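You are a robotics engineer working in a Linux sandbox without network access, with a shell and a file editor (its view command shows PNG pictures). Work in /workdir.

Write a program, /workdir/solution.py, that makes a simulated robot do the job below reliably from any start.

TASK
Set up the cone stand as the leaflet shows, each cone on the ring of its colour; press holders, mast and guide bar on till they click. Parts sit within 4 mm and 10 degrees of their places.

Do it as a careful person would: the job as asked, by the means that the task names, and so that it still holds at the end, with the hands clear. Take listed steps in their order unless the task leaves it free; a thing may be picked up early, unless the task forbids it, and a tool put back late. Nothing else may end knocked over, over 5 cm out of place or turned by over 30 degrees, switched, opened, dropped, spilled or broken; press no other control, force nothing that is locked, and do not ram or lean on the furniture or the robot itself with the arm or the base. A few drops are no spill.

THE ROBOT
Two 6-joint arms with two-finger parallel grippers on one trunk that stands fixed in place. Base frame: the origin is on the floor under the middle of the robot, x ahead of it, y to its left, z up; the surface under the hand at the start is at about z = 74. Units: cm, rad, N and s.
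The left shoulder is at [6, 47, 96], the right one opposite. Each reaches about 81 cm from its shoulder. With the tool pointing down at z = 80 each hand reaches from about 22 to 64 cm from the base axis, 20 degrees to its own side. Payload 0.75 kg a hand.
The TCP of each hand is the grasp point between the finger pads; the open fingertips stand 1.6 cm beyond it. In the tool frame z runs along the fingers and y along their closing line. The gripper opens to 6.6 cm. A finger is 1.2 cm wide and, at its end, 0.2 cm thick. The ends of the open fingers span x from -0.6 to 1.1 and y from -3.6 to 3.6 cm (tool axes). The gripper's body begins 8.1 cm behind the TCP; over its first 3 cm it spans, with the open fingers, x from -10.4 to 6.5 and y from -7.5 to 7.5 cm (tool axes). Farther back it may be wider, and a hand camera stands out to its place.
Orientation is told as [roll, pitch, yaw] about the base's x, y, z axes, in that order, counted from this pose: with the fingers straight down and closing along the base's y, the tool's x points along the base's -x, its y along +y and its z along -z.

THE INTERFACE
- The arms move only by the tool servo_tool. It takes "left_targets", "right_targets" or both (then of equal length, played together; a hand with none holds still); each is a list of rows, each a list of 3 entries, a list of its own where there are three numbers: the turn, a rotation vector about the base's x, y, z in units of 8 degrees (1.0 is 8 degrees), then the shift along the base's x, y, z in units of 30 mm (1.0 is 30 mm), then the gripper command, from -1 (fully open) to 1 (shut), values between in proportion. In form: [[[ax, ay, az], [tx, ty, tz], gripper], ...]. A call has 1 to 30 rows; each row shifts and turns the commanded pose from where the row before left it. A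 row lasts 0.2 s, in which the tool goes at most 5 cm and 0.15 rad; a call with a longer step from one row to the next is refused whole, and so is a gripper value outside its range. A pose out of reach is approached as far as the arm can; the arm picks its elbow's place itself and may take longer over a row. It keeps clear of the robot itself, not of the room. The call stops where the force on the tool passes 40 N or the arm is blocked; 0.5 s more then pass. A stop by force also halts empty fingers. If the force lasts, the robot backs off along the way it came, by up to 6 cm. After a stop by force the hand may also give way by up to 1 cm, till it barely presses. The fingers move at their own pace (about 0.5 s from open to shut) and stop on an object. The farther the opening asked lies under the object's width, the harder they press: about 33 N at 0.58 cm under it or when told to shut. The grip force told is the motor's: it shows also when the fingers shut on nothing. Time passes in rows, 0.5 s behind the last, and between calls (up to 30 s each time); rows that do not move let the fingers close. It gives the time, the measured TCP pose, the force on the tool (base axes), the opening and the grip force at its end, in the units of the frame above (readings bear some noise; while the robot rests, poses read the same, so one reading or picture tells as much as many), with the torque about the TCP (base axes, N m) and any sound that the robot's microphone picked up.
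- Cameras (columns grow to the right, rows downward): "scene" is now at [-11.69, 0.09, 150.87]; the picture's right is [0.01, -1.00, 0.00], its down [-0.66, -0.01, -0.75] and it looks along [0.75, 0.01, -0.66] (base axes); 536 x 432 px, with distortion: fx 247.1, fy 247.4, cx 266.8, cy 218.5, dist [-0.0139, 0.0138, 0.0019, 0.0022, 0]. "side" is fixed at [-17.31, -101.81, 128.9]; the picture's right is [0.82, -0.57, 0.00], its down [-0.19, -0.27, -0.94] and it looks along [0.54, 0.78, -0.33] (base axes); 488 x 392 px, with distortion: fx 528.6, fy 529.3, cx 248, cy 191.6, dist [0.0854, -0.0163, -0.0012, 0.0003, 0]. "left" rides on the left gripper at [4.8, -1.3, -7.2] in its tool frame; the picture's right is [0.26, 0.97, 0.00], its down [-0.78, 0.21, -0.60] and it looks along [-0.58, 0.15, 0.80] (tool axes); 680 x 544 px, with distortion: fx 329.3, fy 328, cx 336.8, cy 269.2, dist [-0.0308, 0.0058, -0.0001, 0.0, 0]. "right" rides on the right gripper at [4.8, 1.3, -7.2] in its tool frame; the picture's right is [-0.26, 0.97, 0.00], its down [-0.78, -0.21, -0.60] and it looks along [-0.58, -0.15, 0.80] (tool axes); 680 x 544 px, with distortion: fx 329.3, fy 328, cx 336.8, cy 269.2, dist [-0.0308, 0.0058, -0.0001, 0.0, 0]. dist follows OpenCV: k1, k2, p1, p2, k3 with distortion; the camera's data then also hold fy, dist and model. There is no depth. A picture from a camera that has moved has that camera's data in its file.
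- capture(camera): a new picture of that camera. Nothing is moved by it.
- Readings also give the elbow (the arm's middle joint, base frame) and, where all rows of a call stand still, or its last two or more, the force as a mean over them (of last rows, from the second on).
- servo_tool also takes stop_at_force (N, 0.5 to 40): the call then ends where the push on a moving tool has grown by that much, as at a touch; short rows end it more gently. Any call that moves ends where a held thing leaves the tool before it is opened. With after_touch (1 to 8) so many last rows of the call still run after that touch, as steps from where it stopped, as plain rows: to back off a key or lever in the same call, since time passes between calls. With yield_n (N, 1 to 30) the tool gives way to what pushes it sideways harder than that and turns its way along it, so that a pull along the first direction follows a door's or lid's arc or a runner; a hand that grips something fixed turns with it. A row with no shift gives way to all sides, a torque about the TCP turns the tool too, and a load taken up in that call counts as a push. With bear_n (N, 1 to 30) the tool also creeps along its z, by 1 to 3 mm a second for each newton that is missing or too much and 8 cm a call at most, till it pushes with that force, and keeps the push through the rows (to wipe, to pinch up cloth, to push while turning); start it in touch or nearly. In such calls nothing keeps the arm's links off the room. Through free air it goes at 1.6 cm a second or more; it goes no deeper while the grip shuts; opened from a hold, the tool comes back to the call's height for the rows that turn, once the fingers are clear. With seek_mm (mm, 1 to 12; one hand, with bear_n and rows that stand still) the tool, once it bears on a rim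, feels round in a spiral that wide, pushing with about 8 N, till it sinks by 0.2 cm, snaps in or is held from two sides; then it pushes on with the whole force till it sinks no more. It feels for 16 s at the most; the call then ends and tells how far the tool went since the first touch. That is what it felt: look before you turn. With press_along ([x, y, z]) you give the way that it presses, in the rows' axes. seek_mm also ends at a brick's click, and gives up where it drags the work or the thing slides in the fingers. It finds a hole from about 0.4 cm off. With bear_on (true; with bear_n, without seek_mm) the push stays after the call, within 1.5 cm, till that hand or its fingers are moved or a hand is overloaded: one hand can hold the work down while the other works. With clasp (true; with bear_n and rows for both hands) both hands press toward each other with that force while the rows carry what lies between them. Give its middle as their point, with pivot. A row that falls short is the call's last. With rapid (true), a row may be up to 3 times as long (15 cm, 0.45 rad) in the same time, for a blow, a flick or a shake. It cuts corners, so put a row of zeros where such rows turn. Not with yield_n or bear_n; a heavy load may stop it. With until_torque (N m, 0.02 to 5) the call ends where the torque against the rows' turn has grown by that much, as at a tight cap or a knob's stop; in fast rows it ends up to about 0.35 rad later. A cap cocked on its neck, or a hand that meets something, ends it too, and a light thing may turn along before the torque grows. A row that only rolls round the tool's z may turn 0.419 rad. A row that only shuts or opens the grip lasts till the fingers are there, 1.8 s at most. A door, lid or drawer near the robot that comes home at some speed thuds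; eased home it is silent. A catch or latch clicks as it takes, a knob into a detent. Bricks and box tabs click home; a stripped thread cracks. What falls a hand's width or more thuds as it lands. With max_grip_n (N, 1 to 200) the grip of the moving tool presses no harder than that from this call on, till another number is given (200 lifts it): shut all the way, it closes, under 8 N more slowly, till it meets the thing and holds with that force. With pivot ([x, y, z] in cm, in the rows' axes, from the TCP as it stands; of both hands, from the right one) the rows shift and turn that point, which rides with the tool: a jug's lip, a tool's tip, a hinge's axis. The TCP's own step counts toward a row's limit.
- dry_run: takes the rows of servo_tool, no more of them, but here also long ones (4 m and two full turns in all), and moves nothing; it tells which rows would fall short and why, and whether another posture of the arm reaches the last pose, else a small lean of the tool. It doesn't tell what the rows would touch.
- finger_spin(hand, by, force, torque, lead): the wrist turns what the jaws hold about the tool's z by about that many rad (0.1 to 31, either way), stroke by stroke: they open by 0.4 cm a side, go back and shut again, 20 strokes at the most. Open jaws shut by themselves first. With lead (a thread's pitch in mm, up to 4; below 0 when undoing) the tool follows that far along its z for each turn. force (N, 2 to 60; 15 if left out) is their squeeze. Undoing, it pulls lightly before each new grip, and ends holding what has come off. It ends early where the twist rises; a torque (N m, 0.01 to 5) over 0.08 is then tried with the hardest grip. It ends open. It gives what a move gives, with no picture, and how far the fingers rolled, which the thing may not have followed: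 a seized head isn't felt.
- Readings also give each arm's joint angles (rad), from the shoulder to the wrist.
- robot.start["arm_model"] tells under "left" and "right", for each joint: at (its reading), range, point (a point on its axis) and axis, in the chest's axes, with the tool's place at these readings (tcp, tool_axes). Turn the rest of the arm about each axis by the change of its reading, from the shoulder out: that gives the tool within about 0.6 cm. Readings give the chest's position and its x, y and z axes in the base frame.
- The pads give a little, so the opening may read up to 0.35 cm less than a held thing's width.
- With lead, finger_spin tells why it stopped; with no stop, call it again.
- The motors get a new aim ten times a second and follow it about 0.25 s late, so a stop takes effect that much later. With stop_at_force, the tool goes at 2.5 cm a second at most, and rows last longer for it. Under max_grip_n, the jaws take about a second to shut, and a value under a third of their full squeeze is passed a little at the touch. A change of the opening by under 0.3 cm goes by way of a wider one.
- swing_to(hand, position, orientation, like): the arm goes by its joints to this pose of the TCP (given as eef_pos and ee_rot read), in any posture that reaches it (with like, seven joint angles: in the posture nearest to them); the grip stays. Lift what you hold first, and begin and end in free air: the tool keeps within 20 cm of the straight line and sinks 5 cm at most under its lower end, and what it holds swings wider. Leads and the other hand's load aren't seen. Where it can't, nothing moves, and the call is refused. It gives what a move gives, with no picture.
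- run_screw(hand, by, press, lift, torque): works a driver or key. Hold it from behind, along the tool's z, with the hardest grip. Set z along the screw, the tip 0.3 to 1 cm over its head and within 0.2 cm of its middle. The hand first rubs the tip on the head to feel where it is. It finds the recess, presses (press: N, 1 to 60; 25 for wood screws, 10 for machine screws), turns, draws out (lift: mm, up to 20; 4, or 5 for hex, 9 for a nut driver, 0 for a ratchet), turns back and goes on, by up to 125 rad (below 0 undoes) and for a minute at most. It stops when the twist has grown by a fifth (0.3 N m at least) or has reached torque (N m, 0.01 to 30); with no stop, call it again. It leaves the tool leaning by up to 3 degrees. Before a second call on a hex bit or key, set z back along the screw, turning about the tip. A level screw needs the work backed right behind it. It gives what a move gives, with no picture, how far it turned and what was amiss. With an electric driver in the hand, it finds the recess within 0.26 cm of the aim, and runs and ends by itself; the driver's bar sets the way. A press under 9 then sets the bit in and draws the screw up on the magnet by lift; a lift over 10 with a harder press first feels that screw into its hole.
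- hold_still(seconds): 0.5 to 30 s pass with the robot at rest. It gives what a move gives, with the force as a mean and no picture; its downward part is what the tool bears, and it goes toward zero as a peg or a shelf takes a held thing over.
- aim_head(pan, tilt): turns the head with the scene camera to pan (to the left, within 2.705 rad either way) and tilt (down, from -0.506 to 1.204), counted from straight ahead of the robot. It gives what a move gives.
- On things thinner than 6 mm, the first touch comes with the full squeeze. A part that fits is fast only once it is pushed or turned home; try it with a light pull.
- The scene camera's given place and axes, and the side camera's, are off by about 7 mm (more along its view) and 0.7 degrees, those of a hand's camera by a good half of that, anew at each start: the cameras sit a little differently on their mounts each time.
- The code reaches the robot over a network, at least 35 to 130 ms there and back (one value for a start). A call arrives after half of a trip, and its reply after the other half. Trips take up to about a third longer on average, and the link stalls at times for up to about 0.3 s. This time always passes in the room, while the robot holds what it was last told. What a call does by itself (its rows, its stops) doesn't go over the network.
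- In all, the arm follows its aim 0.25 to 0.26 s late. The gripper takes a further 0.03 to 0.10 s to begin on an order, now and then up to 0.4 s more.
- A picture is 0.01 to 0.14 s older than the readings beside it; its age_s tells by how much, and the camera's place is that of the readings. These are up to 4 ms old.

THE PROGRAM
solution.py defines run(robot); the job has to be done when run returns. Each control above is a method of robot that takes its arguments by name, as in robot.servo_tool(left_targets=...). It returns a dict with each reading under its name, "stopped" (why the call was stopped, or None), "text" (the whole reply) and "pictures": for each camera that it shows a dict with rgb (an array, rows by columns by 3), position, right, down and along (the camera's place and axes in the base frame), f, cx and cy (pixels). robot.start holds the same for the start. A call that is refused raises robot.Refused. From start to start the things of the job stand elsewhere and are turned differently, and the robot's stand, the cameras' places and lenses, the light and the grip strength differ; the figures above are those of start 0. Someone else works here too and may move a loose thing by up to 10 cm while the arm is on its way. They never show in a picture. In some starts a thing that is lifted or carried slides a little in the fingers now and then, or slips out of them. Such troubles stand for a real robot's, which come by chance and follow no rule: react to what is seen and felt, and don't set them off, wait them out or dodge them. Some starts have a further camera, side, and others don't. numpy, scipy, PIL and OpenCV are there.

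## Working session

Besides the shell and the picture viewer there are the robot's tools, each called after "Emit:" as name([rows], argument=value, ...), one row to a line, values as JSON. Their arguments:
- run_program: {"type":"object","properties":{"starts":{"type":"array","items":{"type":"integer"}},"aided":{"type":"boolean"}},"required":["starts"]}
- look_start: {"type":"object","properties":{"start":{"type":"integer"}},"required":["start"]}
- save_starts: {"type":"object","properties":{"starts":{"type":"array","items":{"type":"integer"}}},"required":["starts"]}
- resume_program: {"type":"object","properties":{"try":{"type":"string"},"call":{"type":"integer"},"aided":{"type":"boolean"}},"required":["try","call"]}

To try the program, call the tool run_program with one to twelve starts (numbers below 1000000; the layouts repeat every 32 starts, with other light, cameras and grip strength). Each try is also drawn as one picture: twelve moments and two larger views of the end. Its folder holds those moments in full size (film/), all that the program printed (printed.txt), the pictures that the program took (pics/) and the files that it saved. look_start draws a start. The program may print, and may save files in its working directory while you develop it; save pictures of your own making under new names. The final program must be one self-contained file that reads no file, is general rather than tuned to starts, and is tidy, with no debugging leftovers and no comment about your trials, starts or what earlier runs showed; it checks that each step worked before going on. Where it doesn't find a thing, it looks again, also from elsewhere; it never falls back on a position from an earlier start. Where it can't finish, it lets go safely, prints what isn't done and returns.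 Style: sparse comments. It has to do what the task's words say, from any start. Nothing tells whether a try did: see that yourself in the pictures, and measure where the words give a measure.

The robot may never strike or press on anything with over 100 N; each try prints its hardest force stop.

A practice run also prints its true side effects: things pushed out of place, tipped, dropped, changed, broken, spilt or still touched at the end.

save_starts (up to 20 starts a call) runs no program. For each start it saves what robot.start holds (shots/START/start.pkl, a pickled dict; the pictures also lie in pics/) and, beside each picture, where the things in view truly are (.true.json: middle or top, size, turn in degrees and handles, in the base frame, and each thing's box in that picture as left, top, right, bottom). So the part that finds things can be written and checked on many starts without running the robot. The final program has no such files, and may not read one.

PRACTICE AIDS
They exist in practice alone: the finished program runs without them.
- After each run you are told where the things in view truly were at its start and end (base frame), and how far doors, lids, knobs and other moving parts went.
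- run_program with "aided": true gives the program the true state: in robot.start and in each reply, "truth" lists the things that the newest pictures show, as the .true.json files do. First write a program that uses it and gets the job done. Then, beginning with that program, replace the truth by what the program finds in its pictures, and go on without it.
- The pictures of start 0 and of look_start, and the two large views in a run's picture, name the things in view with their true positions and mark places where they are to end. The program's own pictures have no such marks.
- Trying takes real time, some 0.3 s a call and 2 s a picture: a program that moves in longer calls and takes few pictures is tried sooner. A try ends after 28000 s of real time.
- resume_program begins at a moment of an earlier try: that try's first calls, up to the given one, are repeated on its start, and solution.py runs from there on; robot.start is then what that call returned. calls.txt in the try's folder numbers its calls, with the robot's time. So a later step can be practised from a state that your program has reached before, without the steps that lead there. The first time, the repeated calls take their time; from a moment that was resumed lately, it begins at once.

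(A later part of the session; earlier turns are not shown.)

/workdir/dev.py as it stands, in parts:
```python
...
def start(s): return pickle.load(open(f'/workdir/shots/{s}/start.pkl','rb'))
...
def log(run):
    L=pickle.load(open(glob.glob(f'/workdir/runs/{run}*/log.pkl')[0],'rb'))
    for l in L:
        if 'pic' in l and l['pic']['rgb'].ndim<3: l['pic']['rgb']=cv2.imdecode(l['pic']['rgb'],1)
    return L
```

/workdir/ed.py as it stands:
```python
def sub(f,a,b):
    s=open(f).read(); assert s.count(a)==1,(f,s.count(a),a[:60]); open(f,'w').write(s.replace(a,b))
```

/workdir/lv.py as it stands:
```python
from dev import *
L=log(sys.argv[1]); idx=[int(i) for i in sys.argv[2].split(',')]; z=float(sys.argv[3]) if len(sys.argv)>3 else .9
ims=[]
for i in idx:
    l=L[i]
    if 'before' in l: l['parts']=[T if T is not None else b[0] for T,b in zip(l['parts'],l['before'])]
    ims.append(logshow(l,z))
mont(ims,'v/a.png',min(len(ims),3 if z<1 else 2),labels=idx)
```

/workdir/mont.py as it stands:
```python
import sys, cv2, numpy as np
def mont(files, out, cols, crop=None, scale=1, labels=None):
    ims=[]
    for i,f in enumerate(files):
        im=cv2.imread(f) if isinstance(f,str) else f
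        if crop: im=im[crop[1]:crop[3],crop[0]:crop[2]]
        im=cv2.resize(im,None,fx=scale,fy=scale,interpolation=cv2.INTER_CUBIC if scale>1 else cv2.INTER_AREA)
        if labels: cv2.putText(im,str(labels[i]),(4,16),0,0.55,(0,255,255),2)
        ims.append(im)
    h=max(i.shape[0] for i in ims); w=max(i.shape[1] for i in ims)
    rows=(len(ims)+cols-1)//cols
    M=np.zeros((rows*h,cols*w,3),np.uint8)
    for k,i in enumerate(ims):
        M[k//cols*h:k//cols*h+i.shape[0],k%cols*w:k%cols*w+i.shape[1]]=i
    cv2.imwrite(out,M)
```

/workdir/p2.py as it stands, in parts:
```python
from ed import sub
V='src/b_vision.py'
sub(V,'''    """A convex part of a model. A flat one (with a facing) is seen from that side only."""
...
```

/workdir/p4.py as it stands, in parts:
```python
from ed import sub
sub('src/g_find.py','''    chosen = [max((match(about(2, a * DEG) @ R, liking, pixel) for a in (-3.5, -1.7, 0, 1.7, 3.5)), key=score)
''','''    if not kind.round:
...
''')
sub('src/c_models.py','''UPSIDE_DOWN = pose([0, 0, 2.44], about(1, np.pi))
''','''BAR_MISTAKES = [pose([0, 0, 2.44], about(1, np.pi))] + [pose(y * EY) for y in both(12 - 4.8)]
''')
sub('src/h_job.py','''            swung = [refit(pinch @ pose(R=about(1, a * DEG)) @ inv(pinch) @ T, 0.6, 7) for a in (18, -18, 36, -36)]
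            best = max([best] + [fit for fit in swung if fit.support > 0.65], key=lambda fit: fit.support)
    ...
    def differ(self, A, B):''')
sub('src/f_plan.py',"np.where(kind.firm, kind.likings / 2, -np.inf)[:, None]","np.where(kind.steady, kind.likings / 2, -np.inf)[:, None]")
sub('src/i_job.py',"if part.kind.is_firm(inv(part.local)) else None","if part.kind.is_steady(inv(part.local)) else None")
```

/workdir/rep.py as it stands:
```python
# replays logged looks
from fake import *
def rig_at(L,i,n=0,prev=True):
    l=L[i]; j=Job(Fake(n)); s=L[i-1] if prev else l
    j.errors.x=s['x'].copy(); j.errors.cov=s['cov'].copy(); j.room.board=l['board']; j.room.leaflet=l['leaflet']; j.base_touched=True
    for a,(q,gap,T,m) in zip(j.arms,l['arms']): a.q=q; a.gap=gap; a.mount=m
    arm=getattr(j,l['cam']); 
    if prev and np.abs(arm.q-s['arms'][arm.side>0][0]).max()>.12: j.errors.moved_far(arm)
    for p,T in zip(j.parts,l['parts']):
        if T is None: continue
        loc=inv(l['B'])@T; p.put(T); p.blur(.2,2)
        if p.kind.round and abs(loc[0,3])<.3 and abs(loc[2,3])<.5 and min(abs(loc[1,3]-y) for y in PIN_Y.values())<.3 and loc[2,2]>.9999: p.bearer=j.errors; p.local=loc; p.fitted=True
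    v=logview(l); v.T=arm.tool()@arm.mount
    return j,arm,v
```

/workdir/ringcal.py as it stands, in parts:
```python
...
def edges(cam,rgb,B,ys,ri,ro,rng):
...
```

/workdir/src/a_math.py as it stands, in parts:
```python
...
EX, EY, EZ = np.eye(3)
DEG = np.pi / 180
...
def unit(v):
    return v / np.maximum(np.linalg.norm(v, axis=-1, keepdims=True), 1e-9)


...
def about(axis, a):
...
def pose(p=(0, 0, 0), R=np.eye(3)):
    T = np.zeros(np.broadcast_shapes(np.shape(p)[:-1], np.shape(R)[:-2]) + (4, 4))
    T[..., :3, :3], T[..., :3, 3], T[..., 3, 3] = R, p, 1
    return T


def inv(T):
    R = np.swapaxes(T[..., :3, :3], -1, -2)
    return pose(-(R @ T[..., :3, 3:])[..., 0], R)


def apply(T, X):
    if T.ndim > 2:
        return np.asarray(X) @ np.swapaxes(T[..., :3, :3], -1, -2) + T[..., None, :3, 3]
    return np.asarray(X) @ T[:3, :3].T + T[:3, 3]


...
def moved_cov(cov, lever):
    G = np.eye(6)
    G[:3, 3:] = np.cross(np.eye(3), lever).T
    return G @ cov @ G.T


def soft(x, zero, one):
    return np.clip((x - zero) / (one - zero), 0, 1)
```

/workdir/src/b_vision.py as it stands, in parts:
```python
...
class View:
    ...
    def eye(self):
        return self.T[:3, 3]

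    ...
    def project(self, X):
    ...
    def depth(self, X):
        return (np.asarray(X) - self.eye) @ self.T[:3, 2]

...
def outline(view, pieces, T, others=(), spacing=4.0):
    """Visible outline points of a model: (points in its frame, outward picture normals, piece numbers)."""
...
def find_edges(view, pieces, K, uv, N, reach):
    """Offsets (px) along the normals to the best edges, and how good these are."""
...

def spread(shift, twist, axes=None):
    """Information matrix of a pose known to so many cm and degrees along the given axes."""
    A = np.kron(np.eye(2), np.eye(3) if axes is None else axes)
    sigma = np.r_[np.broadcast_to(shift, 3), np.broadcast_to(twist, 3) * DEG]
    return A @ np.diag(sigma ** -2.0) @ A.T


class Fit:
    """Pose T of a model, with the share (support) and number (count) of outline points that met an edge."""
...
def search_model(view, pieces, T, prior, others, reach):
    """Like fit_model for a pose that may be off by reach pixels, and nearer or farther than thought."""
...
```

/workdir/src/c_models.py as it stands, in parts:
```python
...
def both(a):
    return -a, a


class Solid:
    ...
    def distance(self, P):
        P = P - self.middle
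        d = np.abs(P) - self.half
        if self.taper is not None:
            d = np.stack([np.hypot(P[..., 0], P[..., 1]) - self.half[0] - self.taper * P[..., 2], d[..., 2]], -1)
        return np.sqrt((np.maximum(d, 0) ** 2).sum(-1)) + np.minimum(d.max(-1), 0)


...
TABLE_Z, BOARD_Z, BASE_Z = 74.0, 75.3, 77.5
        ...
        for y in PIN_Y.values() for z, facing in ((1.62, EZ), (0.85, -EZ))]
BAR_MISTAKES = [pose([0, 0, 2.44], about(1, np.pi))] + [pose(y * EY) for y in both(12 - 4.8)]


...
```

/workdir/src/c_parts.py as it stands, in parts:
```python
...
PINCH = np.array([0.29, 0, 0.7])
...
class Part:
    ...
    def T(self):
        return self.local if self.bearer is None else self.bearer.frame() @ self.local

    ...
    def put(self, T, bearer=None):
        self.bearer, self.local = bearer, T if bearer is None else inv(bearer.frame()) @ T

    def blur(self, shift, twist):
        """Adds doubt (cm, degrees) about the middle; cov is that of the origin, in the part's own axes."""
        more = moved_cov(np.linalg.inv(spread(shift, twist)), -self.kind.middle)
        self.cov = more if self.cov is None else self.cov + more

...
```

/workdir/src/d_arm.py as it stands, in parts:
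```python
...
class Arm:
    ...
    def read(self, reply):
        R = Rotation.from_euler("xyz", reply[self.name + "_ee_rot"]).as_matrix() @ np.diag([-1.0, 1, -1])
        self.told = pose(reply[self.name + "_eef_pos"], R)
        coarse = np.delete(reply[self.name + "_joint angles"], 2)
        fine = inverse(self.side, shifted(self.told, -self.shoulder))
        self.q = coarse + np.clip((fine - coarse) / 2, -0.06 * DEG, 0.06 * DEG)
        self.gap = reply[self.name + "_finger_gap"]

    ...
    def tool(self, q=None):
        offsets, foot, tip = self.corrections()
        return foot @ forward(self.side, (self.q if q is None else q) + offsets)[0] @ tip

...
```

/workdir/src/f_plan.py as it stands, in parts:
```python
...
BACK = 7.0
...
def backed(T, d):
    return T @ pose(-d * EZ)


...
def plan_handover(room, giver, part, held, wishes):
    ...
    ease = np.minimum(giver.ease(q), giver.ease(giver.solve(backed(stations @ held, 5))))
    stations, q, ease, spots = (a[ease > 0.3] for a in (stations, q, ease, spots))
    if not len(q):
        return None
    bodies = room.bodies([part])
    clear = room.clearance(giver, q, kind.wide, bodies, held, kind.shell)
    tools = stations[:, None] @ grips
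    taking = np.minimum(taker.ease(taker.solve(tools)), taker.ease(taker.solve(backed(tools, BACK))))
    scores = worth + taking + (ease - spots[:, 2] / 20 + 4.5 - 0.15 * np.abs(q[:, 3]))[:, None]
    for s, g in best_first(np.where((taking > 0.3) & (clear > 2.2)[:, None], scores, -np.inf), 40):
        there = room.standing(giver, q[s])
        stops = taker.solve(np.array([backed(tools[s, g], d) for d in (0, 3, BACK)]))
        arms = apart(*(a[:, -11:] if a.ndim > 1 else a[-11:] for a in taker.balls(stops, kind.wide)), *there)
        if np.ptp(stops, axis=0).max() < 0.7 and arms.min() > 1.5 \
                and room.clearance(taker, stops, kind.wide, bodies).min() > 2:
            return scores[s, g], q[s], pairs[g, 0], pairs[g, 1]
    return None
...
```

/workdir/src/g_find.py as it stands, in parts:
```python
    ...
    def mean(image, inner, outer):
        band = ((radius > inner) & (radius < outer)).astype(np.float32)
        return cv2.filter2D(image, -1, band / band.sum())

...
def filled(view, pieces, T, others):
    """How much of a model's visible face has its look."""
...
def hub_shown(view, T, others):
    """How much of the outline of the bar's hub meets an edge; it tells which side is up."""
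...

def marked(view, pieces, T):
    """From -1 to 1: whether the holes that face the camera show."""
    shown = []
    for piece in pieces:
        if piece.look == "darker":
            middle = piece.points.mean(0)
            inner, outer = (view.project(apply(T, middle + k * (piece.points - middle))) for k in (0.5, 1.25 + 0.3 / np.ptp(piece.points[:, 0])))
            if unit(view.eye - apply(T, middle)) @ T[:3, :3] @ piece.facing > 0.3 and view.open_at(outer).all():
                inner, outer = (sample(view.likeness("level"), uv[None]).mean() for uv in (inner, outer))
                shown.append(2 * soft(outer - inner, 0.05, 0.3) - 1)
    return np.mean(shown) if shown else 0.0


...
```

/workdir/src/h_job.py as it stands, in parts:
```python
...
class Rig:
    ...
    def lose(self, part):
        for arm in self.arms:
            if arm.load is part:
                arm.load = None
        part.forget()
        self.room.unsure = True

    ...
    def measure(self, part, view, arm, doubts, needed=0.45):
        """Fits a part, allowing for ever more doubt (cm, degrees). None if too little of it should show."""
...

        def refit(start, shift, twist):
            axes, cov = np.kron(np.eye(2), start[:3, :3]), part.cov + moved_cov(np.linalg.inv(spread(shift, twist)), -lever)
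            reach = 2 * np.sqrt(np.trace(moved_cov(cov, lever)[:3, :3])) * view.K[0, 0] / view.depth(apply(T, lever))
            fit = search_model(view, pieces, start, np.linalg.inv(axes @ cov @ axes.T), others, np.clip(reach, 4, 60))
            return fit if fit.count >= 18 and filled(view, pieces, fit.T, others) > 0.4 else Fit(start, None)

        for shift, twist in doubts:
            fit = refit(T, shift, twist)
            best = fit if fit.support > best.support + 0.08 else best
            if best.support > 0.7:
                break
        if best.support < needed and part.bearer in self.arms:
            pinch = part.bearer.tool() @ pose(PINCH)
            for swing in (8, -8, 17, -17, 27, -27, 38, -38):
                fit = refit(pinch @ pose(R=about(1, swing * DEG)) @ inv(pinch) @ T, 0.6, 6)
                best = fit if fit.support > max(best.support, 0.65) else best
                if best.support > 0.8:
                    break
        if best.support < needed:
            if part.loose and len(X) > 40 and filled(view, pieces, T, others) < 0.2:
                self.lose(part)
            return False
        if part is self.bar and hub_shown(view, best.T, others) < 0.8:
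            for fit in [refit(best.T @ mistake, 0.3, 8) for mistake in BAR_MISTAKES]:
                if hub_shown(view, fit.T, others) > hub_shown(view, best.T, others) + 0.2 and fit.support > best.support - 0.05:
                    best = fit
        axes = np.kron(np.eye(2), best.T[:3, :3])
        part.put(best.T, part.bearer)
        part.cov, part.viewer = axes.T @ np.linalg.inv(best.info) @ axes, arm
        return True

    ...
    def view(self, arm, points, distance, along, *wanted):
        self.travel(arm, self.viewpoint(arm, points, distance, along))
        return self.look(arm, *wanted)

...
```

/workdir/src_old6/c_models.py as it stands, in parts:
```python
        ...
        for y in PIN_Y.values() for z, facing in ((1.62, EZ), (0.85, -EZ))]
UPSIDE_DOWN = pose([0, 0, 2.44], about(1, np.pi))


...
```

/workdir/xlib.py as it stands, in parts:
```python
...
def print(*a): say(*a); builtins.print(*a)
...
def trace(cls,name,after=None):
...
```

```bash
cd /workdir; for r in 024_start29 024_start1; do echo == $r; grep -B7 -A5 Trouble runs/$r/trace.txt | sed 's/ base \[.*//' | cut -c1-150; done
```

```text
== 024_start29
        red true [47.8, -34.9, 76.4] tilt 96/95 err [ 0.33  0.33 -0.11]
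    slide right: F [-2.8, 0.6, -0.4] gap 6.6
    slide right: F [-1.2, 1.5, 0.0] gap 6.6
    slide right: F [-1.5, -0.1, -2.0] gap 4.48
  look 38 right base None 0.0 0.0 red+0.98 0.2s
        red true [47.6, -35.1, 80.6] tilt 96/96 err [ 0.33  0.33 -0.06]
[162 t370 r433] insert right the red cone
Trouble: no free way for the right arm
  look 39 right base None 0.0 0.0 red+0.98 0.1s
        red true [47.7, -35.1, 80.7] tilt 95/96 err [ 0.23  0.33 -0.16]
[163 t370 r449] insert right the red cone
  look 40 right base None 0.0 0.0 red+0.92 0.1s
        red true [53.0, 0.8, 89.4] tilt 1/0 err [0.16 0.41 0.01]
== 024_start1
        gui true [42.9, -14.9, 105.8] tilt 2/2 err [0.28 5.68 0.06]
  look 62 left base True 0.06 0.1 gui+0.74 1.3s
        gui true [42.9, -14.9, 105.8] tilt 2/4 err [ 0.59 -1.14 -0.06]
        seated mas True [np.float64(1.0)] true [43.0, -9.5, 90.3] tilt 0/0 err [ 0.27  0.27 -0.1 ]
  look 63 left base True 0.04 0.1 gui+0.76 1.5s
        gui true [42.9, -14.9, 105.8] tilt 2/4 err [ 0.6  -1.07 -0.07]
        seated mas True [np.float64(0.96)] true [43.0, -9.5, 90.3] tilt 0/0 err [ 0.3   0.26 -0.14]
Trouble: the right arm can't reach
  look 64 right base True 0.01 0.1 gui+0.85 1.3s
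        gui true [42.9, -14.9, 105.8] tilt 2/1 err [ 0.17 -0.59 -0.36]
[268 t635 r766] hand_over right the guide bar
  look 65 right base True 0.12 0.2 gui+0.86 1.0s
        gui true [32.5, 1.9, 91.1] tilt 21/20 err [ 0.54  1.25 -0.19]
```

```bash
cd /workdir && grep -B9 -A5 Trouble runs/024_start8/trace.txt | sed 's/ base \[.*//' | cut -c1-150
```

```text
    press right a holder right: F [-1.0, 1.2, 10.0] gap 3.43 off [-0.01  0.02 -0.01] true [52.9, 0.7, 79.6] tilt 1/0 err [-0.13  0.33 -0.01]
    slide right: F [2.7, 2.4, 0.1] gap 5.08
    choose_grip the blue cone: 5.23 left pinch [-0.   0.   8.3] z [-0.5  -0.5  -0.71] toolz [-0.47 -0.53 -0.71]
[116 t262 r326] take left the blue cone
  look 27 left base True 0.06 0.2 gre+0.78 blu+0.59 1.0s
        blu true [40.6, 41.0, 79.3] tilt 0/0 err [-0.33  0.24 -0.03]
    slide left: F [-1.3, 0.0, -1.1] gap 6.58
    slide left: F [-0.6, -0.6, -0.8] gap 6.58
    >> heard None stopped stopped in row 8 (left hand): the held thing left the tool; the commanded pose is now the measured one
Trouble: the blue cone slipped out of the hand
[124 t283 r344] search 
  look 28 scene
  look 29 right base True 0.07 0.1  0.2s
  look 30 left base None 0.0 0.0 gre+0.72 mas+0.78 gui+0.85 0.4s
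      new blu true [40.0, 40.7, 79.3] tilt 0/0 err [-0.39  0.19 -0.06]
--
    slide left: F [1.7, -0.7, -1.2] gap 0.64
  look 57 left base True 0.01 0.0 mas+0.98 gui+0.68 0.4s
        mas true [42.4, 5.7, 81.3] tilt 90/91 err [-0.15  0.15 -0.03]
[238 t559 r678] hand_over left the mast
  look 58 left base True 0.05 0.1 mas+0.96 gui+0.97 0.3s
        mas true [32.7, -2.6, 90.6] tilt 70/70 err [-0.05  0.08 -0.  ]
[240 t563 r684] take right the mast
  look 59 right base True 0.08 0.2 mas-0.51 gui+0.91 2.0s
        mas true [32.6, -2.5, 90.6] tilt 70/70 err [ 0.04 -0.   -0.01]
Trouble: the mast wasn't seen in the other hand
  look 60 left base True 0.01 0.0 mas+0.97 gui+0.95 0.3s
        mas true [32.6, -2.5, 90.6] tilt 70/70 err [ 0.04  0.   -0.01]
[243 t570 r697] hand_over left the mast
  look 61 left base True 0.05 0.1 mas+0.73 gui+0.97 0.8s
        mas true [37.8, -2.6, 91.7] tilt 61/47 err [-0.36  0.35 -0.04]
[246 t582 r710] take right the mast
  look 62 right base True 0.05 0.1 mas-0.51 gui+0.95 1.9s
        mas true [37.8, -2.6, 91.8] tilt 61/47 err [-0.34  0.31 -0.05]
Trouble: the mast wasn't seen in the other hand
  look 63 left base True 0.01 0.0 mas+0.79 gui+0.98 0.4s
        mas true [37.8, -2.6, 91.8] tilt 61/46 err [-0.38  0.34 -0.02]
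[249 t588 r722] hand_over left the mast
  look 64 left base True 0.07 0.1 mas+0.73 0.4s
        mas true [41.7, -8.0, 92.2] tilt 63/49 err [-0.28  0.53  0.01]
--
  look 72 left base None 0.0 0.0 gui+0.96 0.2s
        gui true [36.7, 5.5, 76.3] tilt 0/1 err [-0.13  0.2   0.08]
    slide left: F [-1.3, 0.6, 0.0] gap 3.57
    slide left: F [-0.9, 0.3, -0.5] gap 3.57
    slide left: F [0.3, -0.6, -0.5] gap 1.22
  look 73 left base None 0.0 0.0 gui+0.99 0.2s
        gui true [36.7, 5.5, 80.7] tilt 0/2 err [-0.11  0.24  0.06]
[294 t713 r866] insert left the guide bar
    >> heard thud stopped stopped in row 15 (left hand): the held thing left the tool; the commanded pose is now the measured one
Trouble: the guide bar slipped out of the hand
[296 t719 r873] search 
  look 74 scene
  look 75 right base True 0.03 0.1  0.3s
  look 76 right base True 0.03 0.1  0.2s
      new gui true [45.6, 9.3, 76.6] tilt 17/14 err [-0.21  0.21 -0.04]
```

View /workdir/runs/024_start8/film.png

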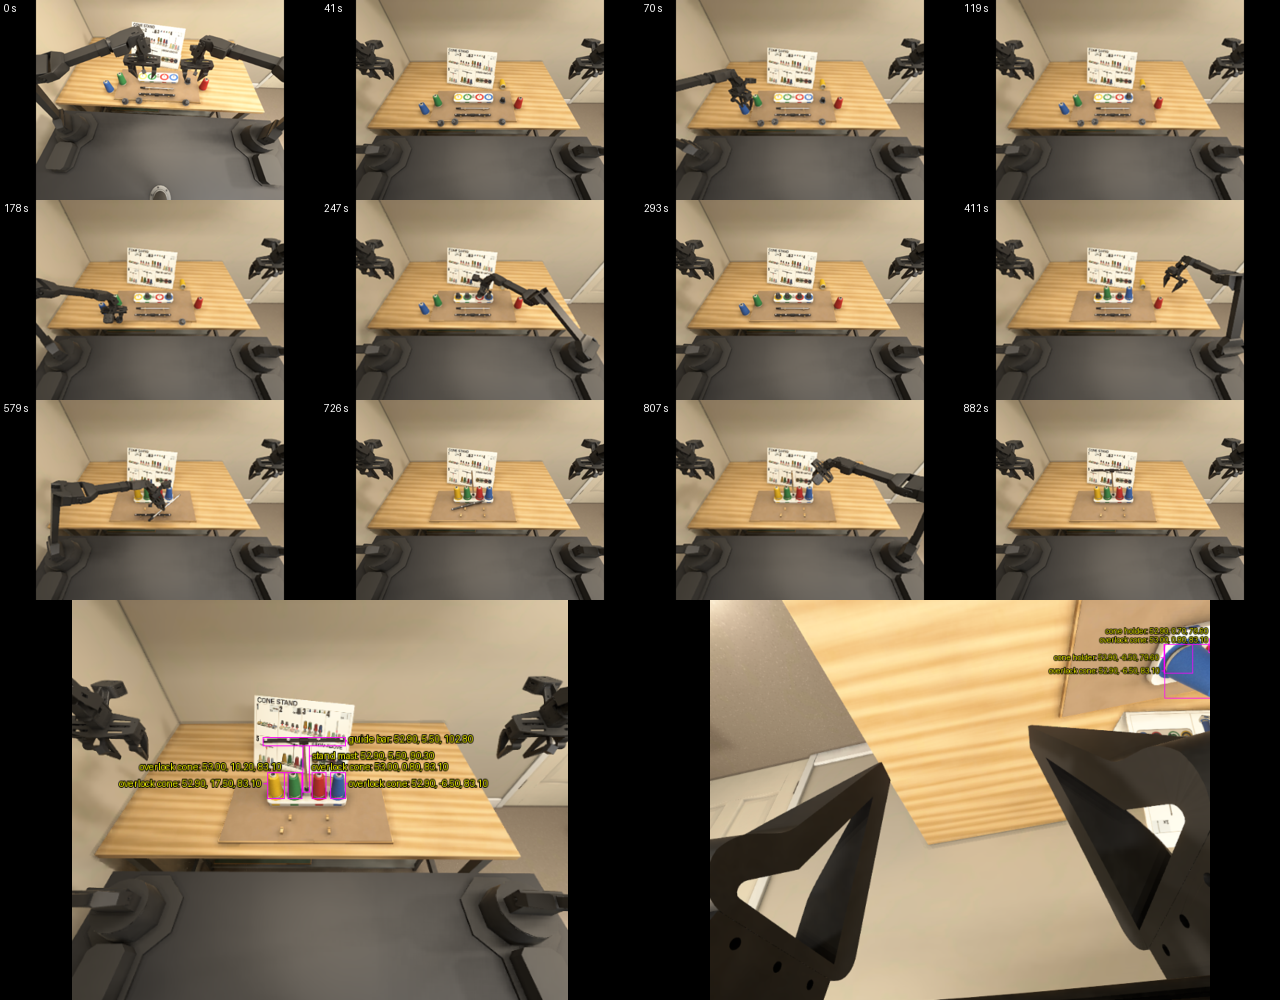

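```bash
cd /workdir && awk '/choose_grip the guide/{f=1} f' runs/024_start1/trace.txt | grep -v seated | sed 's/ base \[.*//' | cut -c1-150 | head -60; python3 lv.py 024_start1 59,60,61,62 0.7 2>&1 | tail -3
```

```text
    choose_grip the guide bar: 4.60 right pinch [0.  0.  1.1] z [ 0.    0.17 -0.98] toolz [ 0.03  0.16 -0.99]
[252 t594 r710] take right the guide bar
  look 59 right base True 0.03 0.0 gui+0.91 0.3s
        gui true [26.7, -9.5, 76.3] tilt 0/2 err [0.22 0.25 0.07]
    slide right: F [-1.1, -0.7, -1.2] gap 3.58
    slide right: F [1.1, 2.1, 0.0] gap 3.58
    slide right: F [0.1, 0.0, -0.6] gap 1.22
  look 60 right base None 0.0 0.0 gui+0.59 0.8s
        gui true [26.7, -14.9, 80.8] tilt 3/4 err [ 0.26  5.67 -0.16]
[260 t612 r730] insert right the guide bar
  look 61 right base True 0.04 0.1 gui+0.56 0.9s
        gui true [42.9, -14.9, 105.8] tilt 2/2 err [0.28 5.68 0.06]
  look 62 left base True 0.06 0.1 gui+0.74 1.3s
        gui true [42.9, -14.9, 105.8] tilt 2/4 err [ 0.59 -1.14 -0.06]
  look 63 left base True 0.04 0.1 gui+0.76 1.5s
        gui true [42.9, -14.9, 105.8] tilt 2/4 err [ 0.6  -1.07 -0.07]
Trouble: the right arm can't reach
  look 64 right base True 0.01 0.1 gui+0.85 1.3s
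        gui true [42.9, -14.9, 105.8] tilt 2/1 err [ 0.17 -0.59 -0.36]
[268 t635 r766] hand_over right the guide bar
  look 65 right base True 0.12 0.2 gui+0.86 1.0s
        gui true [32.5, 1.9, 91.1] tilt 21/20 err [ 0.54  1.25 -0.19]
[273 t659 r793] take left the guide bar
  look 66 left base True 0.05 0.1 gui+0.89 0.7s
        gui true [32.5, 1.9, 91.1] tilt 21/21 err [0.21 0.9  0.17]
    slide left: F [0.8, -0.9, -1.0] gap 3.58
    slide left: F [-0.3, -0.8, -0.6] gap 3.58
    slide right: F [-1.1, -1.0, -1.4] gap 3.6
  look 67 left base True 0.04 0.1 gui+0.80 0.4s
        gui true [32.5, 1.9, 91.2] tilt 21/21 err [0.24 1.05 0.14]
[282 t679 r820] insert left the guide bar
  look 68 left base None 0.0 0.0 gui+0.79 0.4s
        gui true [43.2, -10.2, 106.1] tilt 2/9 err [0.19 1.12 0.06]
  look 69 right base None 0.0 0.0 gui+0.92 0.2s
        gui true [43.2, -10.2, 106.1] tilt 2/6 err [0.33 0.43 0.04]
  look 70 right base True 0.09 0.1 gui+0.93 0.2s
        gui true [43.2, -10.2, 106.1] tilt 2/5 err [0.27 0.38 0.02]
    slide left: F [1.3, -2.3, -1.2] gap 0.73 off [0.13 0.21 1.83] true [43.1, -9.3, 104.6] tilt 3/0 err [ 0.19  0.32 -0.02]
  look 71 right base True 0.02 0.2 gui+0.93 0.2s
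        gui true [43.1, -9.3, 104.6] tilt 3/0 err [ 0.16  0.3  -0.11]
    lower left the guide bar: F [-1.2, 3.9, 0.6] gap 0.73 off [ 0.12 -0.05  0.38] true [43.1, -9.6, 103.3] tilt 3/2 err [ 0.19  0.34 -0.17]
  look 72 right base True 0.05 0.1 gui+0.92 0.2s
        gui true [43.1, -9.6, 103.3] tilt 3/2 err [ 0.22  0.38 -0.06]
    slide left: F [0.4, -2.1, 0.3] gap 0.73 off [0.07 0.04 0.38] true [43.0, -9.5, 103.1] tilt 2/0 err [0.27 0.37 0.03]
    >> heard snap stopped None
    push 4: F [3.4, -5.5, 7.5] moved [-0.07  0.05 -0.38]
    press left the guide bar right: F [3.4, -5.5, 7.5] gap 0.73 off [-0.01  0.1  -0.03] true [43.0, -9.5, 102.8] tilt 1/0 err [ 0.19  0.42 -0.08]
    slide left: F [0.2, -0.2, -1.3] gap 3.44
[299 t715 r879] review 
  look 73 scene
[303 t728 r892] inspect the yellow cone
  look 74 left base True 0.05 0.1 yel+0.79 0.3s
        yel true [43.1, 2.4, 83.1] tilt 0/1 err [ 0.32  0.22 -0.05]
[305 t734 r899] inspect the green cone
  look 75 right base True 0.03 0.2 gre+0.74 0.4s
        gre true [43.1, -4.7, 83.1] tilt 0/0 err [0.25 0.32 0.01]
[308 t747 r911] inspect the red cone
  look 76 right base True 0.04 0.1 red+0.83 0.4s
        red true [43.1, -14.3, 83.2] tilt 0/0 err [0.24 0.38 0.  ]
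[310 t751 r917] inspect the blue cone
```

```bash
cd /workdir && python3 lv.py 024_start8 59,61,62,65 0.8 2>&1 | tail -3; awk '/look 64/{f=1} f' runs/024_start8/trace.txt | grep -v seated | sed 's/ base \[.*//' | cut -c1-150 | head -28
```

```text
  look 64 left base True 0.07 0.1 mas+0.73 0.4s
        mas true [41.7, -8.0, 92.2] tilt 63/49 err [-0.28  0.53  0.01]
[252 t600 r734] take right the mast
  look 65 right base True 0.12 0.1 mas+0.88 1.0s
        mas true [41.7, -8.0, 92.3] tilt 63/63 err [-0.14  0.47 -0.21]
    slide right: F [0.3, -0.1, -0.3] gap 3.4
    slide right: F [-1.2, -0.4, 0.0] gap 3.4
    slide left: F [-2.0, 3.1, -1.0] gap 3.4
  look 66 right base True 0.01 0.1 mas+0.77 0.4s
        mas true [41.6, -8.0, 92.3] tilt 63/63 err [ 0.02  0.27 -0.08]
[261 t621 r758] insert right the mast
  look 67 right base None 0.0 0.0 mas+0.96 gui+0.68 0.3s
        mas true [53.1, 5.4, 95.0] tilt 0/0 err [-0.16  0.41 -0.05]
  look 68 left base True 0.05 0.3 mas+1.00 gui+0.63 0.4s
        mas true [53.1, 5.4, 94.9] tilt 1/1 err [-0.11  0.34 -0.02]
  look 69 left base True 0.06 0.2 mas+0.97 0.3s
        mas true [53.1, 5.4, 94.9] tilt 1/1 err [-0.18  0.41  0.03]
    slide right: F [-2.0, -3.3, -2.7] gap 0.85 off [-0.09 -0.32  2.61] true [52.9, 5.3, 92.8] tilt 1/1 err [-0.13  0.37  0.11]
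  look 70 left base True 0.02 0.0 mas+0.97 0.3s
        mas true [52.9, 5.3, 92.8] tilt 1/1 err [-0.14  0.35  0.04]
    push 4: F [0.1, -0.8, 0.5] moved [-0.01 -0.2  -0.94]
    lower right the mast: F [0.1, -0.8, 0.5] gap 0.91 off [-0.35 -0.4   1.08] true [53.0, 5.4, 91.3] tilt 0/2 err [-0.31  0.26  0.07]
  look 71 left base True 0.0 0.0 mas+0.98 0.4s
        mas true [53.0, 5.4, 91.3] tilt 0/1 err [-0.19  0.34  0.1 ]
    slide right: F [0.0, -0.6, -0.5] gap 0.91 off [-0.06  0.04  0.09] true [52.9, 5.4, 90.4] tilt 0/0 err [-0.2   0.38 -0.01]
    >> heard snap stopped None
    push 4: F [2.0, 1.9, 4.9] moved [ 0.11 -0.01 -0.07]
    press right the mast left: F [2.0, 1.9, 4.9] gap 0.91 off [0.09 0.09 0.02] true [52.9, 5.5, 90.3] tilt 0/0 err [-0.07  0.29  0.02]
```

View /workdir/v/a.png

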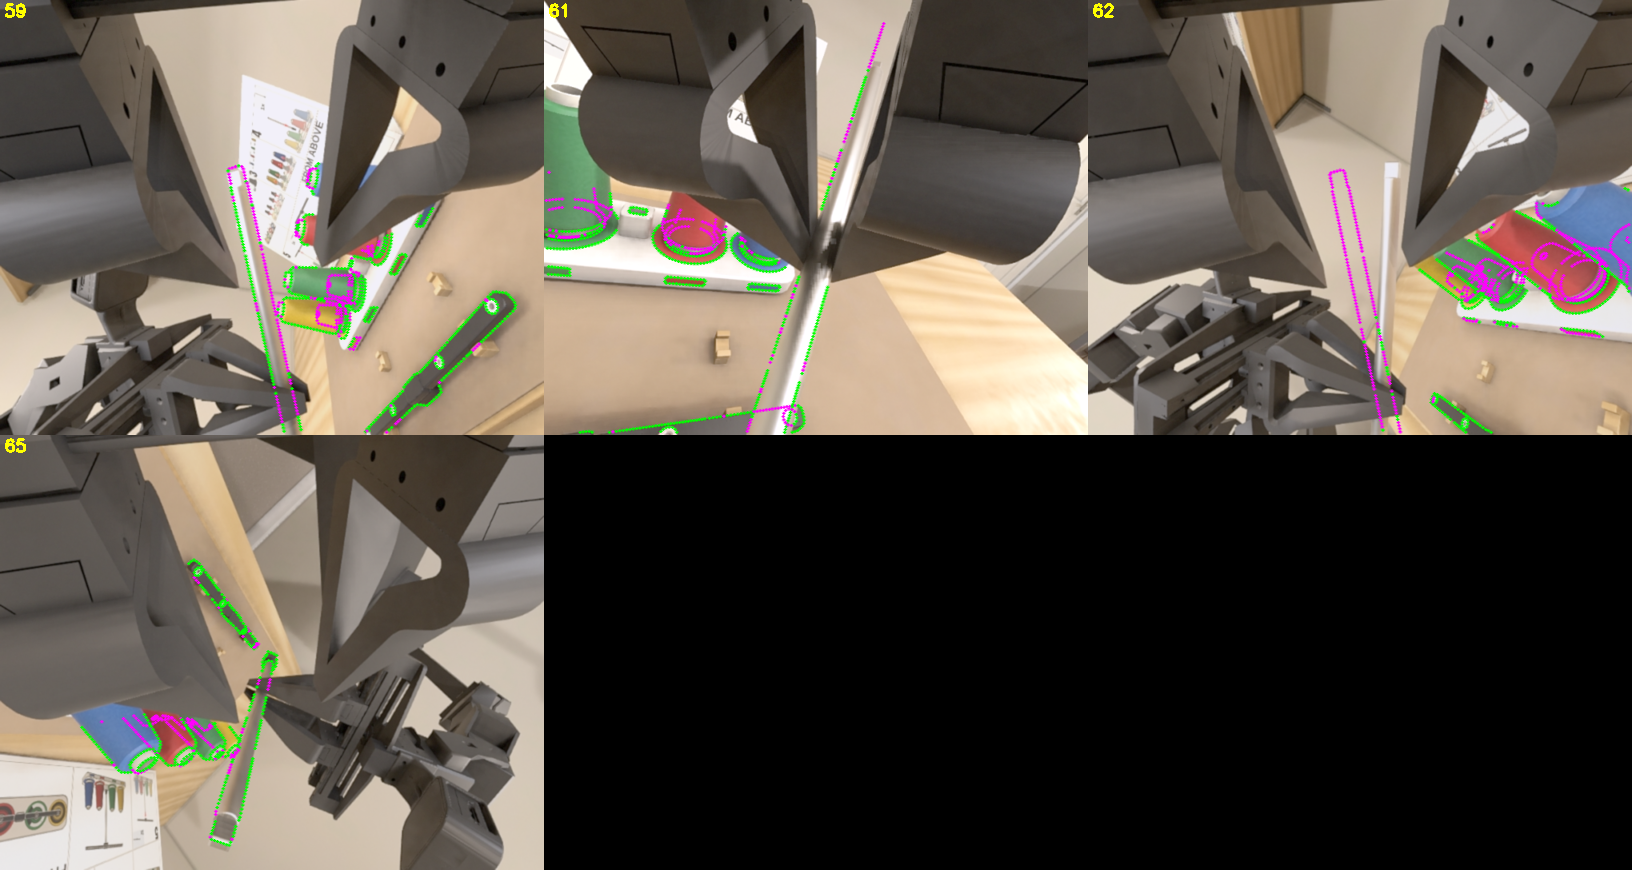

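```bash
cd /workdir && cat > p5.py <<'E'
from ed import sub
s=open('src/h_job.py').read()
a=s.index("        def refit(start, shift, twist):"); b=s.index("        axes = np.kron(np.eye(2), best.T[:3, :3])")
s=s[:a]+'''        def refit(start, shift, twist):
            axes, cov = np.kron(np.eye(2), start[:3, :3]), part.cov + moved_cov(np.linalg.inv(spread(shift, twist)), -lever)
            reach = 2 * np.sqrt(np.trace(moved_cov(cov, lever)[:3, :3])) * view.K[0, 0] / view.depth(apply(T, lever))
            fit = search_model(view, pieces, start, np.linalg.inv(axes @ cov @ axes.T), others, np.clip(reach, 4, 60))
            return fit if fit.count >= 18 and filled(view, pieces, fit.T, others) > 0.4 else Fit(start, None)

        def better(fit, least):
            return fit if fit.support > max(best.support + 0.08, least) else best

        for shift, twist in doubts:
            if best.support < 0.7:
                best = better(refit(T, shift, twist), 0)
        if best.support < 0.85 and not (part.kind.round or part.fitted):
            best = better(refit(best_slide(view, pieces, best.T, others, part.kind.shell), 0.4, 3), 0.65)
        if best.support < 0.6 and part.bearer in self.arms:
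            pinch = part.bearer.tool() @ pose(PINCH)
            for swing in (8, -8, 17, -17, 27, -27, 38, -38):
                if best.support < 0.8:
                    best = better(refit(pinch @ pose(R=about(1, swing * DEG)) @ inv(pinch) @ T, 0.6, 6), 0.65)
        if best.support < needed:
            if part.loose and len(X) > 40 and filled(view, pieces, T, others) < 0.2:
                self.lose(part)
            return False
        if part is self.bar and hub_shown(view, best.T, others) < 0.8:
            fit = refit(best.T @ UPSIDE_DOWN, 0.3, 8)
            if hub_shown(view, fit.T, others) > hub_shown(view, best.T, others) + 0.2 and fit.support > best.support - 0.05:
                best = fit
'''+s[b:]
open('src/h_job.py','w').write(s)
sub('src/c_models.py','''BAR_MISTAKES = [pose([0, 0, 2.44], about(1, np.pi))] + [pose(y * EY) for y in both(12 - 4.8)]
''','''UPSIDE_DOWN = pose([0, 0, 2.44], about(1, np.pi))
''')
sub('src/b_vision.py','''def spread(shift, twist, axes=None):''','''def best_slide(view, pieces, T, others, shell):
    """T moved along the length of a slender part to where its outline best meets the edges."""
    def worth(S):
        X, N, K = outline(view, pieces, S, others)
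        return find_edges(view, pieces, K, view.project(apply(S, X)), N, 4)[1].mean() if len(X) > 25 else 0

    return max((T @ pose(d * unit(shell[1, :3] - shell[0, :3])) for d in np.arange(-8, 8.1, 0.25)), key=worth)


def spread(shift, twist, axes=None):''')
sub('src/f_plan.py','''    scores = worth + taking + (ease''','''    eyes = apply(backed(tools, BACK), taker.mount[:3, 3])[..., 0, :]
    sights = unit(tools[..., :3, 3] - eyes)
    behind = eyes[..., 0] + sights[..., 0] * (eyes[..., 2] - BOARD_Z) / np.maximum(-sights[..., 2], 0.01) - base[0]
    before_wood = soft(-sights[..., 2], 0.2, 0.6) * soft(np.abs(behind + 7), 17, 10)
    scores = worth + taking + 0.8 * before_wood + (ease''')
E
python3 p5.py && cat > rp4.py <<'E'
# replays measure() for held mast/bar after sliding the prior along its length
from rep import *
import collections
res=collections.defaultdict(lambda:[0,0,0])
for run in sys.argv[1].split(','):
    L=log(run)
    for i,l in enumerate(L):
        if l['tool'] is None: continue
        for k,name,mid,ax in ((8,'mast',12.6,EZ),(9,'bar',.85,EY)):
            T0=l['parts'][k]; t=[t for t in l['truth'] if name in t['name']]; b=l['B'][:3,3]
            if T0 is None or T0[2,3]<77.6 or not t or np.linalg.norm(apply(T0,[0,0,mid])-t[0]['centre'])>1.1: continue
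            j,arm,v=rig_at(L,i,0,False); p=j.parts[k]
            d=lambda a:min(s.distance(apply(inv(T0),apply(a.tool(),PINCH))) for s in p.kind.solids)
            holder=min(j.arms,key=d)
            if d(holder)>1.2 or holder.gap>2: continue
            out=[]
            for slide in (0,1.2,-2.5,5.4,-5.4):
                p.put(T0@pose(slide*ax),holder); p.cov=None; p.blur(.15,1.5); t0=time.process_time()
                r=j.measure(p,v,arm,[(0.05,0.7),(0.3,4),(0.8,12)] if holder is arm else [(0.3,2),(0.9,10)])
                e=np.linalg.norm(apply(p.T,[0,0,mid])-apply(T0,[0,0,mid])); c=2 if not r else 0 if e<.45 else 1
                res[name,holder is arm,slide!=0][c]+=1; out.append('ok' if c==0 else 'none' if c==2 else f'{e:.1f}')
            if set(out)!={'ok'}: print(run[:3],run[9:],i,name,'own' if holder is arm else 'obs',*out,flush=True)
print(dict(res))
E
(OMP_NUM_THREADS=1 timeout 500 python3 rp4.py 024_start28,024_start29 > v/r0.txt 2>&1 & OMP_NUM_THREADS=1 timeout 500 python3 rp4.py 024_start4,024_start17 > v/r1.txt 2>&1; wait; cat v/r0.txt v/r1.txt | tail -70 | cut -c1-300)
```

```text
024 28 52 mast own ok 1.2 2.5 ok 5.4
024 28 53 mast own ok 1.2 2.5 1.7 5.4
024 28 55 mast obs ok ok ok 5.5 5.6
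024 28 57 mast obs ok 1.1 2.5 none 5.4
024 28 62 bar own ok ok 2.5 5.7 3.7
024 28 63 bar own ok ok ok none ok
024 28 64 bar obs ok 1.1 ok 1.2 ok
024 28 66 bar obs ok 0.5 ok ok ok
024 29 54 mast own ok ok 2.5 ok 5.4
024 29 55 mast own ok 1.2 2.5 1.0 5.4
024 29 56 mast obs ok ok ok none ok
024 29 59 mast obs ok ok 2.7 ok 5.4
024 29 66 bar obs ok ok ok 11.2 ok
024 29 67 bar own ok 1.2 2.5 none 0.7
024 29 68 bar own ok 1.2 1.9 ok ok
024 29 71 bar obs ok 0.8 ok ok ok
{('mast', True, False): [4, 0, 0], ('mast', True, True): [3, 13, 0], ('mast', False, False): [8, 0, 0], ('mast', False, True): [23, 7, 2], ('bar', True, False): [10, 0, 0], ('bar', True, True): [30, 8, 2], ('bar', False, False): [8, 0, 0], ('bar', False, True): [27, 5, 0]}
024 4 54 mast own ok 1.2 2.7 ok 5.4
024 4 55 mast own ok 1.2 2.5 none 5.4
024 4 56 mast obs ok ok 0.6 1.4 ok
024 4 57 mast obs ok ok none ok 5.6
024 4 58 mast obs ok ok ok none 5.4
024 4 59 mast obs ok ok ok 2.8 5.4
024 4 62 bar own ok ok ok ok none
024 4 63 bar obs ok ok 2.8 ok 5.5
024 4 64 bar own ok ok ok 5.4 11.4
024 4 65 bar own ok ok ok 5.4 5.4
024 4 66 bar obs ok 0.9 1.3 1.6 none
024 4 67 bar obs ok 0.9 ok ok 1.5
024 4 68 bar obs ok 0.8 1.0 ok 1.3
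024 4 69 bar obs ok 1.0 2.5 1.5 1.0
024 17 54 mast own ok 1.2 9.5 5.1 9.3
024 17 57 mast own ok 1.2 2.5 5.5 5.6
024 17 58 mast own ok 1.2 2.5 none 5.4
024 17 59 mast obs ok ok 0.6 ok ok
024 17 62 mast obs ok ok 2.7 ok 5.4
024 17 70 bar own ok ok ok 5.5 ok
024 17 72 bar obs ok ok ok 0.7 ok
024 17 80 bar obs ok ok ok ok 13.5
{('mast', True, False): [5, 0, 0], ('mast', True, True): [1, 17, 2], ('mast', False, False): [8, 0, 0], ('mast', False, True): [21, 9, 2], ('bar', True, False): [11, 0, 0], ('bar', True, True): [38, 5, 1], ('bar', False, False): [14, 0, 0], ('bar', False, True): [39, 16, 1]}
```

```bash
cd /workdir && cat > t2.py <<'E'
from rep import *
import dev
_bs=best_slide; _sm=search_model
def bs(view,pieces,T,others,shell):
    S=_bs(view,pieces,T,others,shell); print(' slide %.1f'%np.linalg.norm(apply(S,[0,0,1])-apply(T0,[0,0,1])),end=''); return S
def sm(*a):
    f=_sm(*a); print(' [%.2f n%d e%.1f]'%(f.support,f.count,np.linalg.norm(apply(f.T,[0,0,1])-apply(T0,[0,0,1]))),end=''); return f
dev.best_slide=bs; dev.search_model=sm
for run,i,k,slides in (('024_start28',55,8,(5.4,-5.4)),('024_start28',57,8,(1.2,-2.5,-5.4)),('024_start29',59,8,(-2.5,-5.4)),('024_start4',59,8,(5.4,-5.4)),('024_start4',66,9,(1.2,-2.5,5.4)),('024_start4',69,9,(1.2,-2.5,5.4)),('024_start28',64,9,(1.2,5.4)),('024_start29',68,9,(1.2,-2.5)),('024_start29',66,9,(5.4,)),('024_start4',65,9,(5.4,-5.4))):
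    L=log(run); l=L[i]; T0=l['parts'][k]; j,arm,v=rig_at(L,i,0,False); p=j.parts[k]; ax=EZ if k==8 else EY
    holder=min(j.arms,key=lambda a:min(s.distance(apply(inv(T0),apply(a.tool(),PINCH))) for s in p.kind.solids))
    for slide in (0,)+slides:
        p.put(T0@pose(slide*ax),holder); p.cov=None; p.blur(.15,1.5); print(run[9:],i,k,slide,end=':')
        r=j.measure(p,v,arm,[(0.05,0.7),(0.3,4),(0.8,12)] if holder is arm else [(0.3,2),(0.9,10)]); print('',r)
E
python3 t2.py 2>&1 | tail -40 | cut -c1-170
```

```text
28 55 8 0: [0.89 n133 e0.1] True
28 55 8 5.4: [0.48 n43 e5.5] [0.50 n44 e5.5] slide 6.5 [0.51 n40 e6.6] [0.50 n44 e5.4] [0.36 n33 e5.0] [0.25 n26 e5.9] [0.28 n23 e5.8] [0.25 n28 e5.9] [0.30 n25 e6.1] [0.
28 55 8 -5.4: [0.59 n91 e5.6] [0.60 n94 e5.6] slide 5.6 [0.60 n93 e5.6] [0.45 n75 e5.6] [0.59 n91 e5.6] [0.32 n39 e6.9] [0.46 n46 e6.5] [0.24 n26 e9.4] [0.26 n19 e8.6] [0
28 57 8 0: [0.79 n133 e0.1] slide 0.1 [0.77 n128 e0.2] True
28 57 8 1.2: [0.55 n108 e0.9] [0.91 n147 e0.5] True
28 57 8 -2.5: [0.82 n129 e2.5] slide 0.2 [0.81 n137 e0.1] True
28 57 8 -5.4: [0.81 n121 e5.4] slide 0.1 [0.78 n130 e0.1] True
29 59 8 0: [0.98 n160 e0.0] True
29 59 8 -2.5: [0.87 n142 e2.8] True
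29 59 8 -5.4: [0.88 n128 e5.4] True
4 59 8 0: [0.87 n144 e0.2] True
4 59 8 5.4: [0.53 n70 e5.3] [0.46 n65 e4.4] slide 2.8 [0.65 n109 e2.8] True
4 59 8 -5.4: [0.65 n99 e5.4] [0.71 n103 e5.5] slide 13.4 [0.64 n76 e13.4] True
4 66 9 0: [0.84 n47 e0.0] slide 0.2 [0.84 n47 e0.0] True
4 66 9 1.2: [0.86 n42 e0.9] True
4 66 9 -2.5: [0.66 n23 e2.5] [0.74 n43 e1.3] slide 1.3 [0.74 n43 e1.2] True
4 66 9 5.4: [0.22 n27 e5.4] [0.32 n37 e5.1] slide 1.8 [0.76 n39 e1.6] True
4 69 9 0: [0.87 n45 e0.0] True
4 69 9 1.2: [0.84 n48 e1.0] slide 1.0 [0.81 n46 e1.0] True
4 69 9 -2.5: [0.63 n26 e2.5] [0.77 n27 e2.5] slide 0.9 [0.72 n36 e0.8] True
4 69 9 5.4: [0.26 n31 e5.4] [0.39 n40 e5.2] slide 1.6 [0.75 n44 e1.5] True
28 64 9 0: [0.80 n149 e0.0] slide 0.0 [0.80 n151 e0.0] [0.83 n149 e0.6] True
28 64 9 1.2: [0.83 n156 e1.1] slide 0.3 [0.80 n152 e0.1] [0.82 n150 e0.9] True
28 64 9 5.4: [0.58 n100 e5.1] [0.71 n144 e4.0] slide 1.7 [0.84 n160 e1.2] True
29 68 9 0: [0.97 n143 e0.0] True
29 68 9 1.2: [0.89 n141 e1.2] [0.87 n125 e1.1] True
29 68 9 -2.5: [0.70 n123 e2.5] [0.75 n131 e2.4] [0.79 n136 e1.9] slide 1.6 [0.78 n131 e1.6] [0.74 n125 e1.9] True
29 66 9 0: [0.80 n132 e0.0] slide 0.0 [0.81 n134 e0.1] True
29 66 9 5.4: [0.40 n61 e5.4] [0.42 n79 e5.4] slide 11.2 [0.74 n93 e11.2] True
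4 65 9 0: [0.92 n132 e0.0] True
4 65 9 5.4: [0.38 n53 e5.3] [0.48 n55 e5.4] [0.40 n53 e5.6] slide 4.9 [0.64 n76 e4.9] [0.33 n41 e5.4] [0.55 n75 e5.7] [0.46 n41 e5.4] [0.40 n53 e5.4] [0.33 n26 e5.3] [0.3
4 65 9 -5.4: [0.46 n59 e5.4] [0.51 n62 e5.4] [0.42 n52 e5.6] slide 12.9 [0.46 n33 e13.0] [0.49 n46 e5.4] [0.58 n73 e5.6] [0.45 n45 e5.5] [0.42 n59 e5.7] [0.29 n31 e5.9] [
```

```bash
cd /workdir && cat > p6.py <<'E'
from ed import sub
s=open('src/b_vision.py').read()
a=s.index("def best_slide("); b=s.index("def spread(")
s=s[:a]+s[b:]; open('src/b_vision.py','w').write(s)
sub('src/g_find.py','''def marked(view, pieces, T):''','''def lengthwise(view, pieces, T, others, axis, within=1.5):
    """How well a slender part's outline meets the edges, and the share of its ends and marks that do."""
    X, N, K = outline(view, pieces, T, others)
    if len(X) < 10:
        return 0, np.nan
    uv = view.project(apply(T, X))
    offset, quality = find_edges(view, pieces, K, uv, N, int(within) + 1)
    met = (quality > 0.15) & (np.abs(offset) < within + np.array([p.look == "mirror" for p in pieces])[K])
    across = np.abs((unit(view.project(apply(T, X + axis)) - uv) * N).sum(1)) > 0.6
    marks = across | np.array([np.ptp(p.points @ axis) < 3.5 for p in pieces])[K]
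    return (met - 0.5) @ (1 + 2 * marks), met[marks].mean() if marks.sum() >= 12 else np.nan


def likely_slides(view, pieces, T, others, axis):
    """The few places along its own length at which a slender part is most likely to be."""
    slides = np.arange(-8, 8.1, 0.25)
    worth, chosen = np.array([lengthwise(view, pieces, T @ pose(d * axis), others, axis, 4)[0] for d in slides]), []
    for d in slides[np.argsort(-worth)]:
        if len(chosen) < 3 and all(abs(d - other) > 1.1 for other in chosen):
            chosen.append(d)
    return [T @ pose(d * axis) for d in chosen]


def marked(view, pieces, T):''')
sub('src/h_job.py','''        if best.support < 0.85 and not (part.kind.round or part.fitted):
            best = better(refit(best_slide(view, pieces, best.T, others, part.kind.shell), 0.4, 3), 0.65)
''','''        if not (part.kind.round or part.fitted):
            axis = EZ if part is self.mast else EY
            worth, marks = lengthwise(view, pieces, best.T, others, axis)
            for start in () if marks > 0.75 and best.support > 0.7 else likely_slides(view, pieces, T, others, axis):
                fit = refit(start, 0.3, 3)
                more, marks = lengthwise(view, pieces, fit.T, others, axis)
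                if more > worth + 12 and marks > 0.6 and fit.support > 0.65:
                    best, worth = fit, more
''')
E
python3 p6.py; (OMP_NUM_THREADS=1 timeout 560 python3 rp4.py 024_start28,024_start29 > v/r0.txt 2>&1 & OMP_NUM_THREADS=1 timeout 560 python3 rp4.py 024_start4,024_start17 > v/r1.txt 2>&1; wait; cat v/r0.txt v/r1.txt | grep -v "mast own" | tail -70 | cut -c1-300)
```

```text
024 28 57 mast obs ok 1.1 ok ok ok
024 28 64 bar obs ok 1.1 2.3 4.0 5.4
024 29 71 bar obs ok 0.8 ok ok ok
{('mast', True, False): [4, 0, 0], ('mast', True, True): [0, 14, 2], ('mast', False, False): [8, 0, 0], ('mast', False, True): [31, 1, 0], ('bar', True, False): [10, 0, 0], ('bar', True, True): [40, 0, 0], ('bar', False, False): [8, 0, 0], ('bar', False, True): [27, 5, 0]}
024 4 66 bar obs ok 0.9 0.6 ok ok
024 4 68 bar obs ok 0.8 1.0 ok ok
024 4 69 bar obs ok 1.0 2.5 none 5.1
024 17 62 mast obs ok ok 2.7 ok 5.4
024 17 64 bar own ok ok 2.3 5.5 6.6
{('mast', True, False): [4, 1, 0], ('mast', True, True): [0, 17, 3], ('mast', False, False): [8, 0, 0], ('mast', False, True): [30, 2, 0], ('bar', True, False): [11, 0, 0], ('bar', True, True): [41, 3, 0], ('bar', False, False): [14, 0, 0], ('bar', False, True): [48, 7, 1]}
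```

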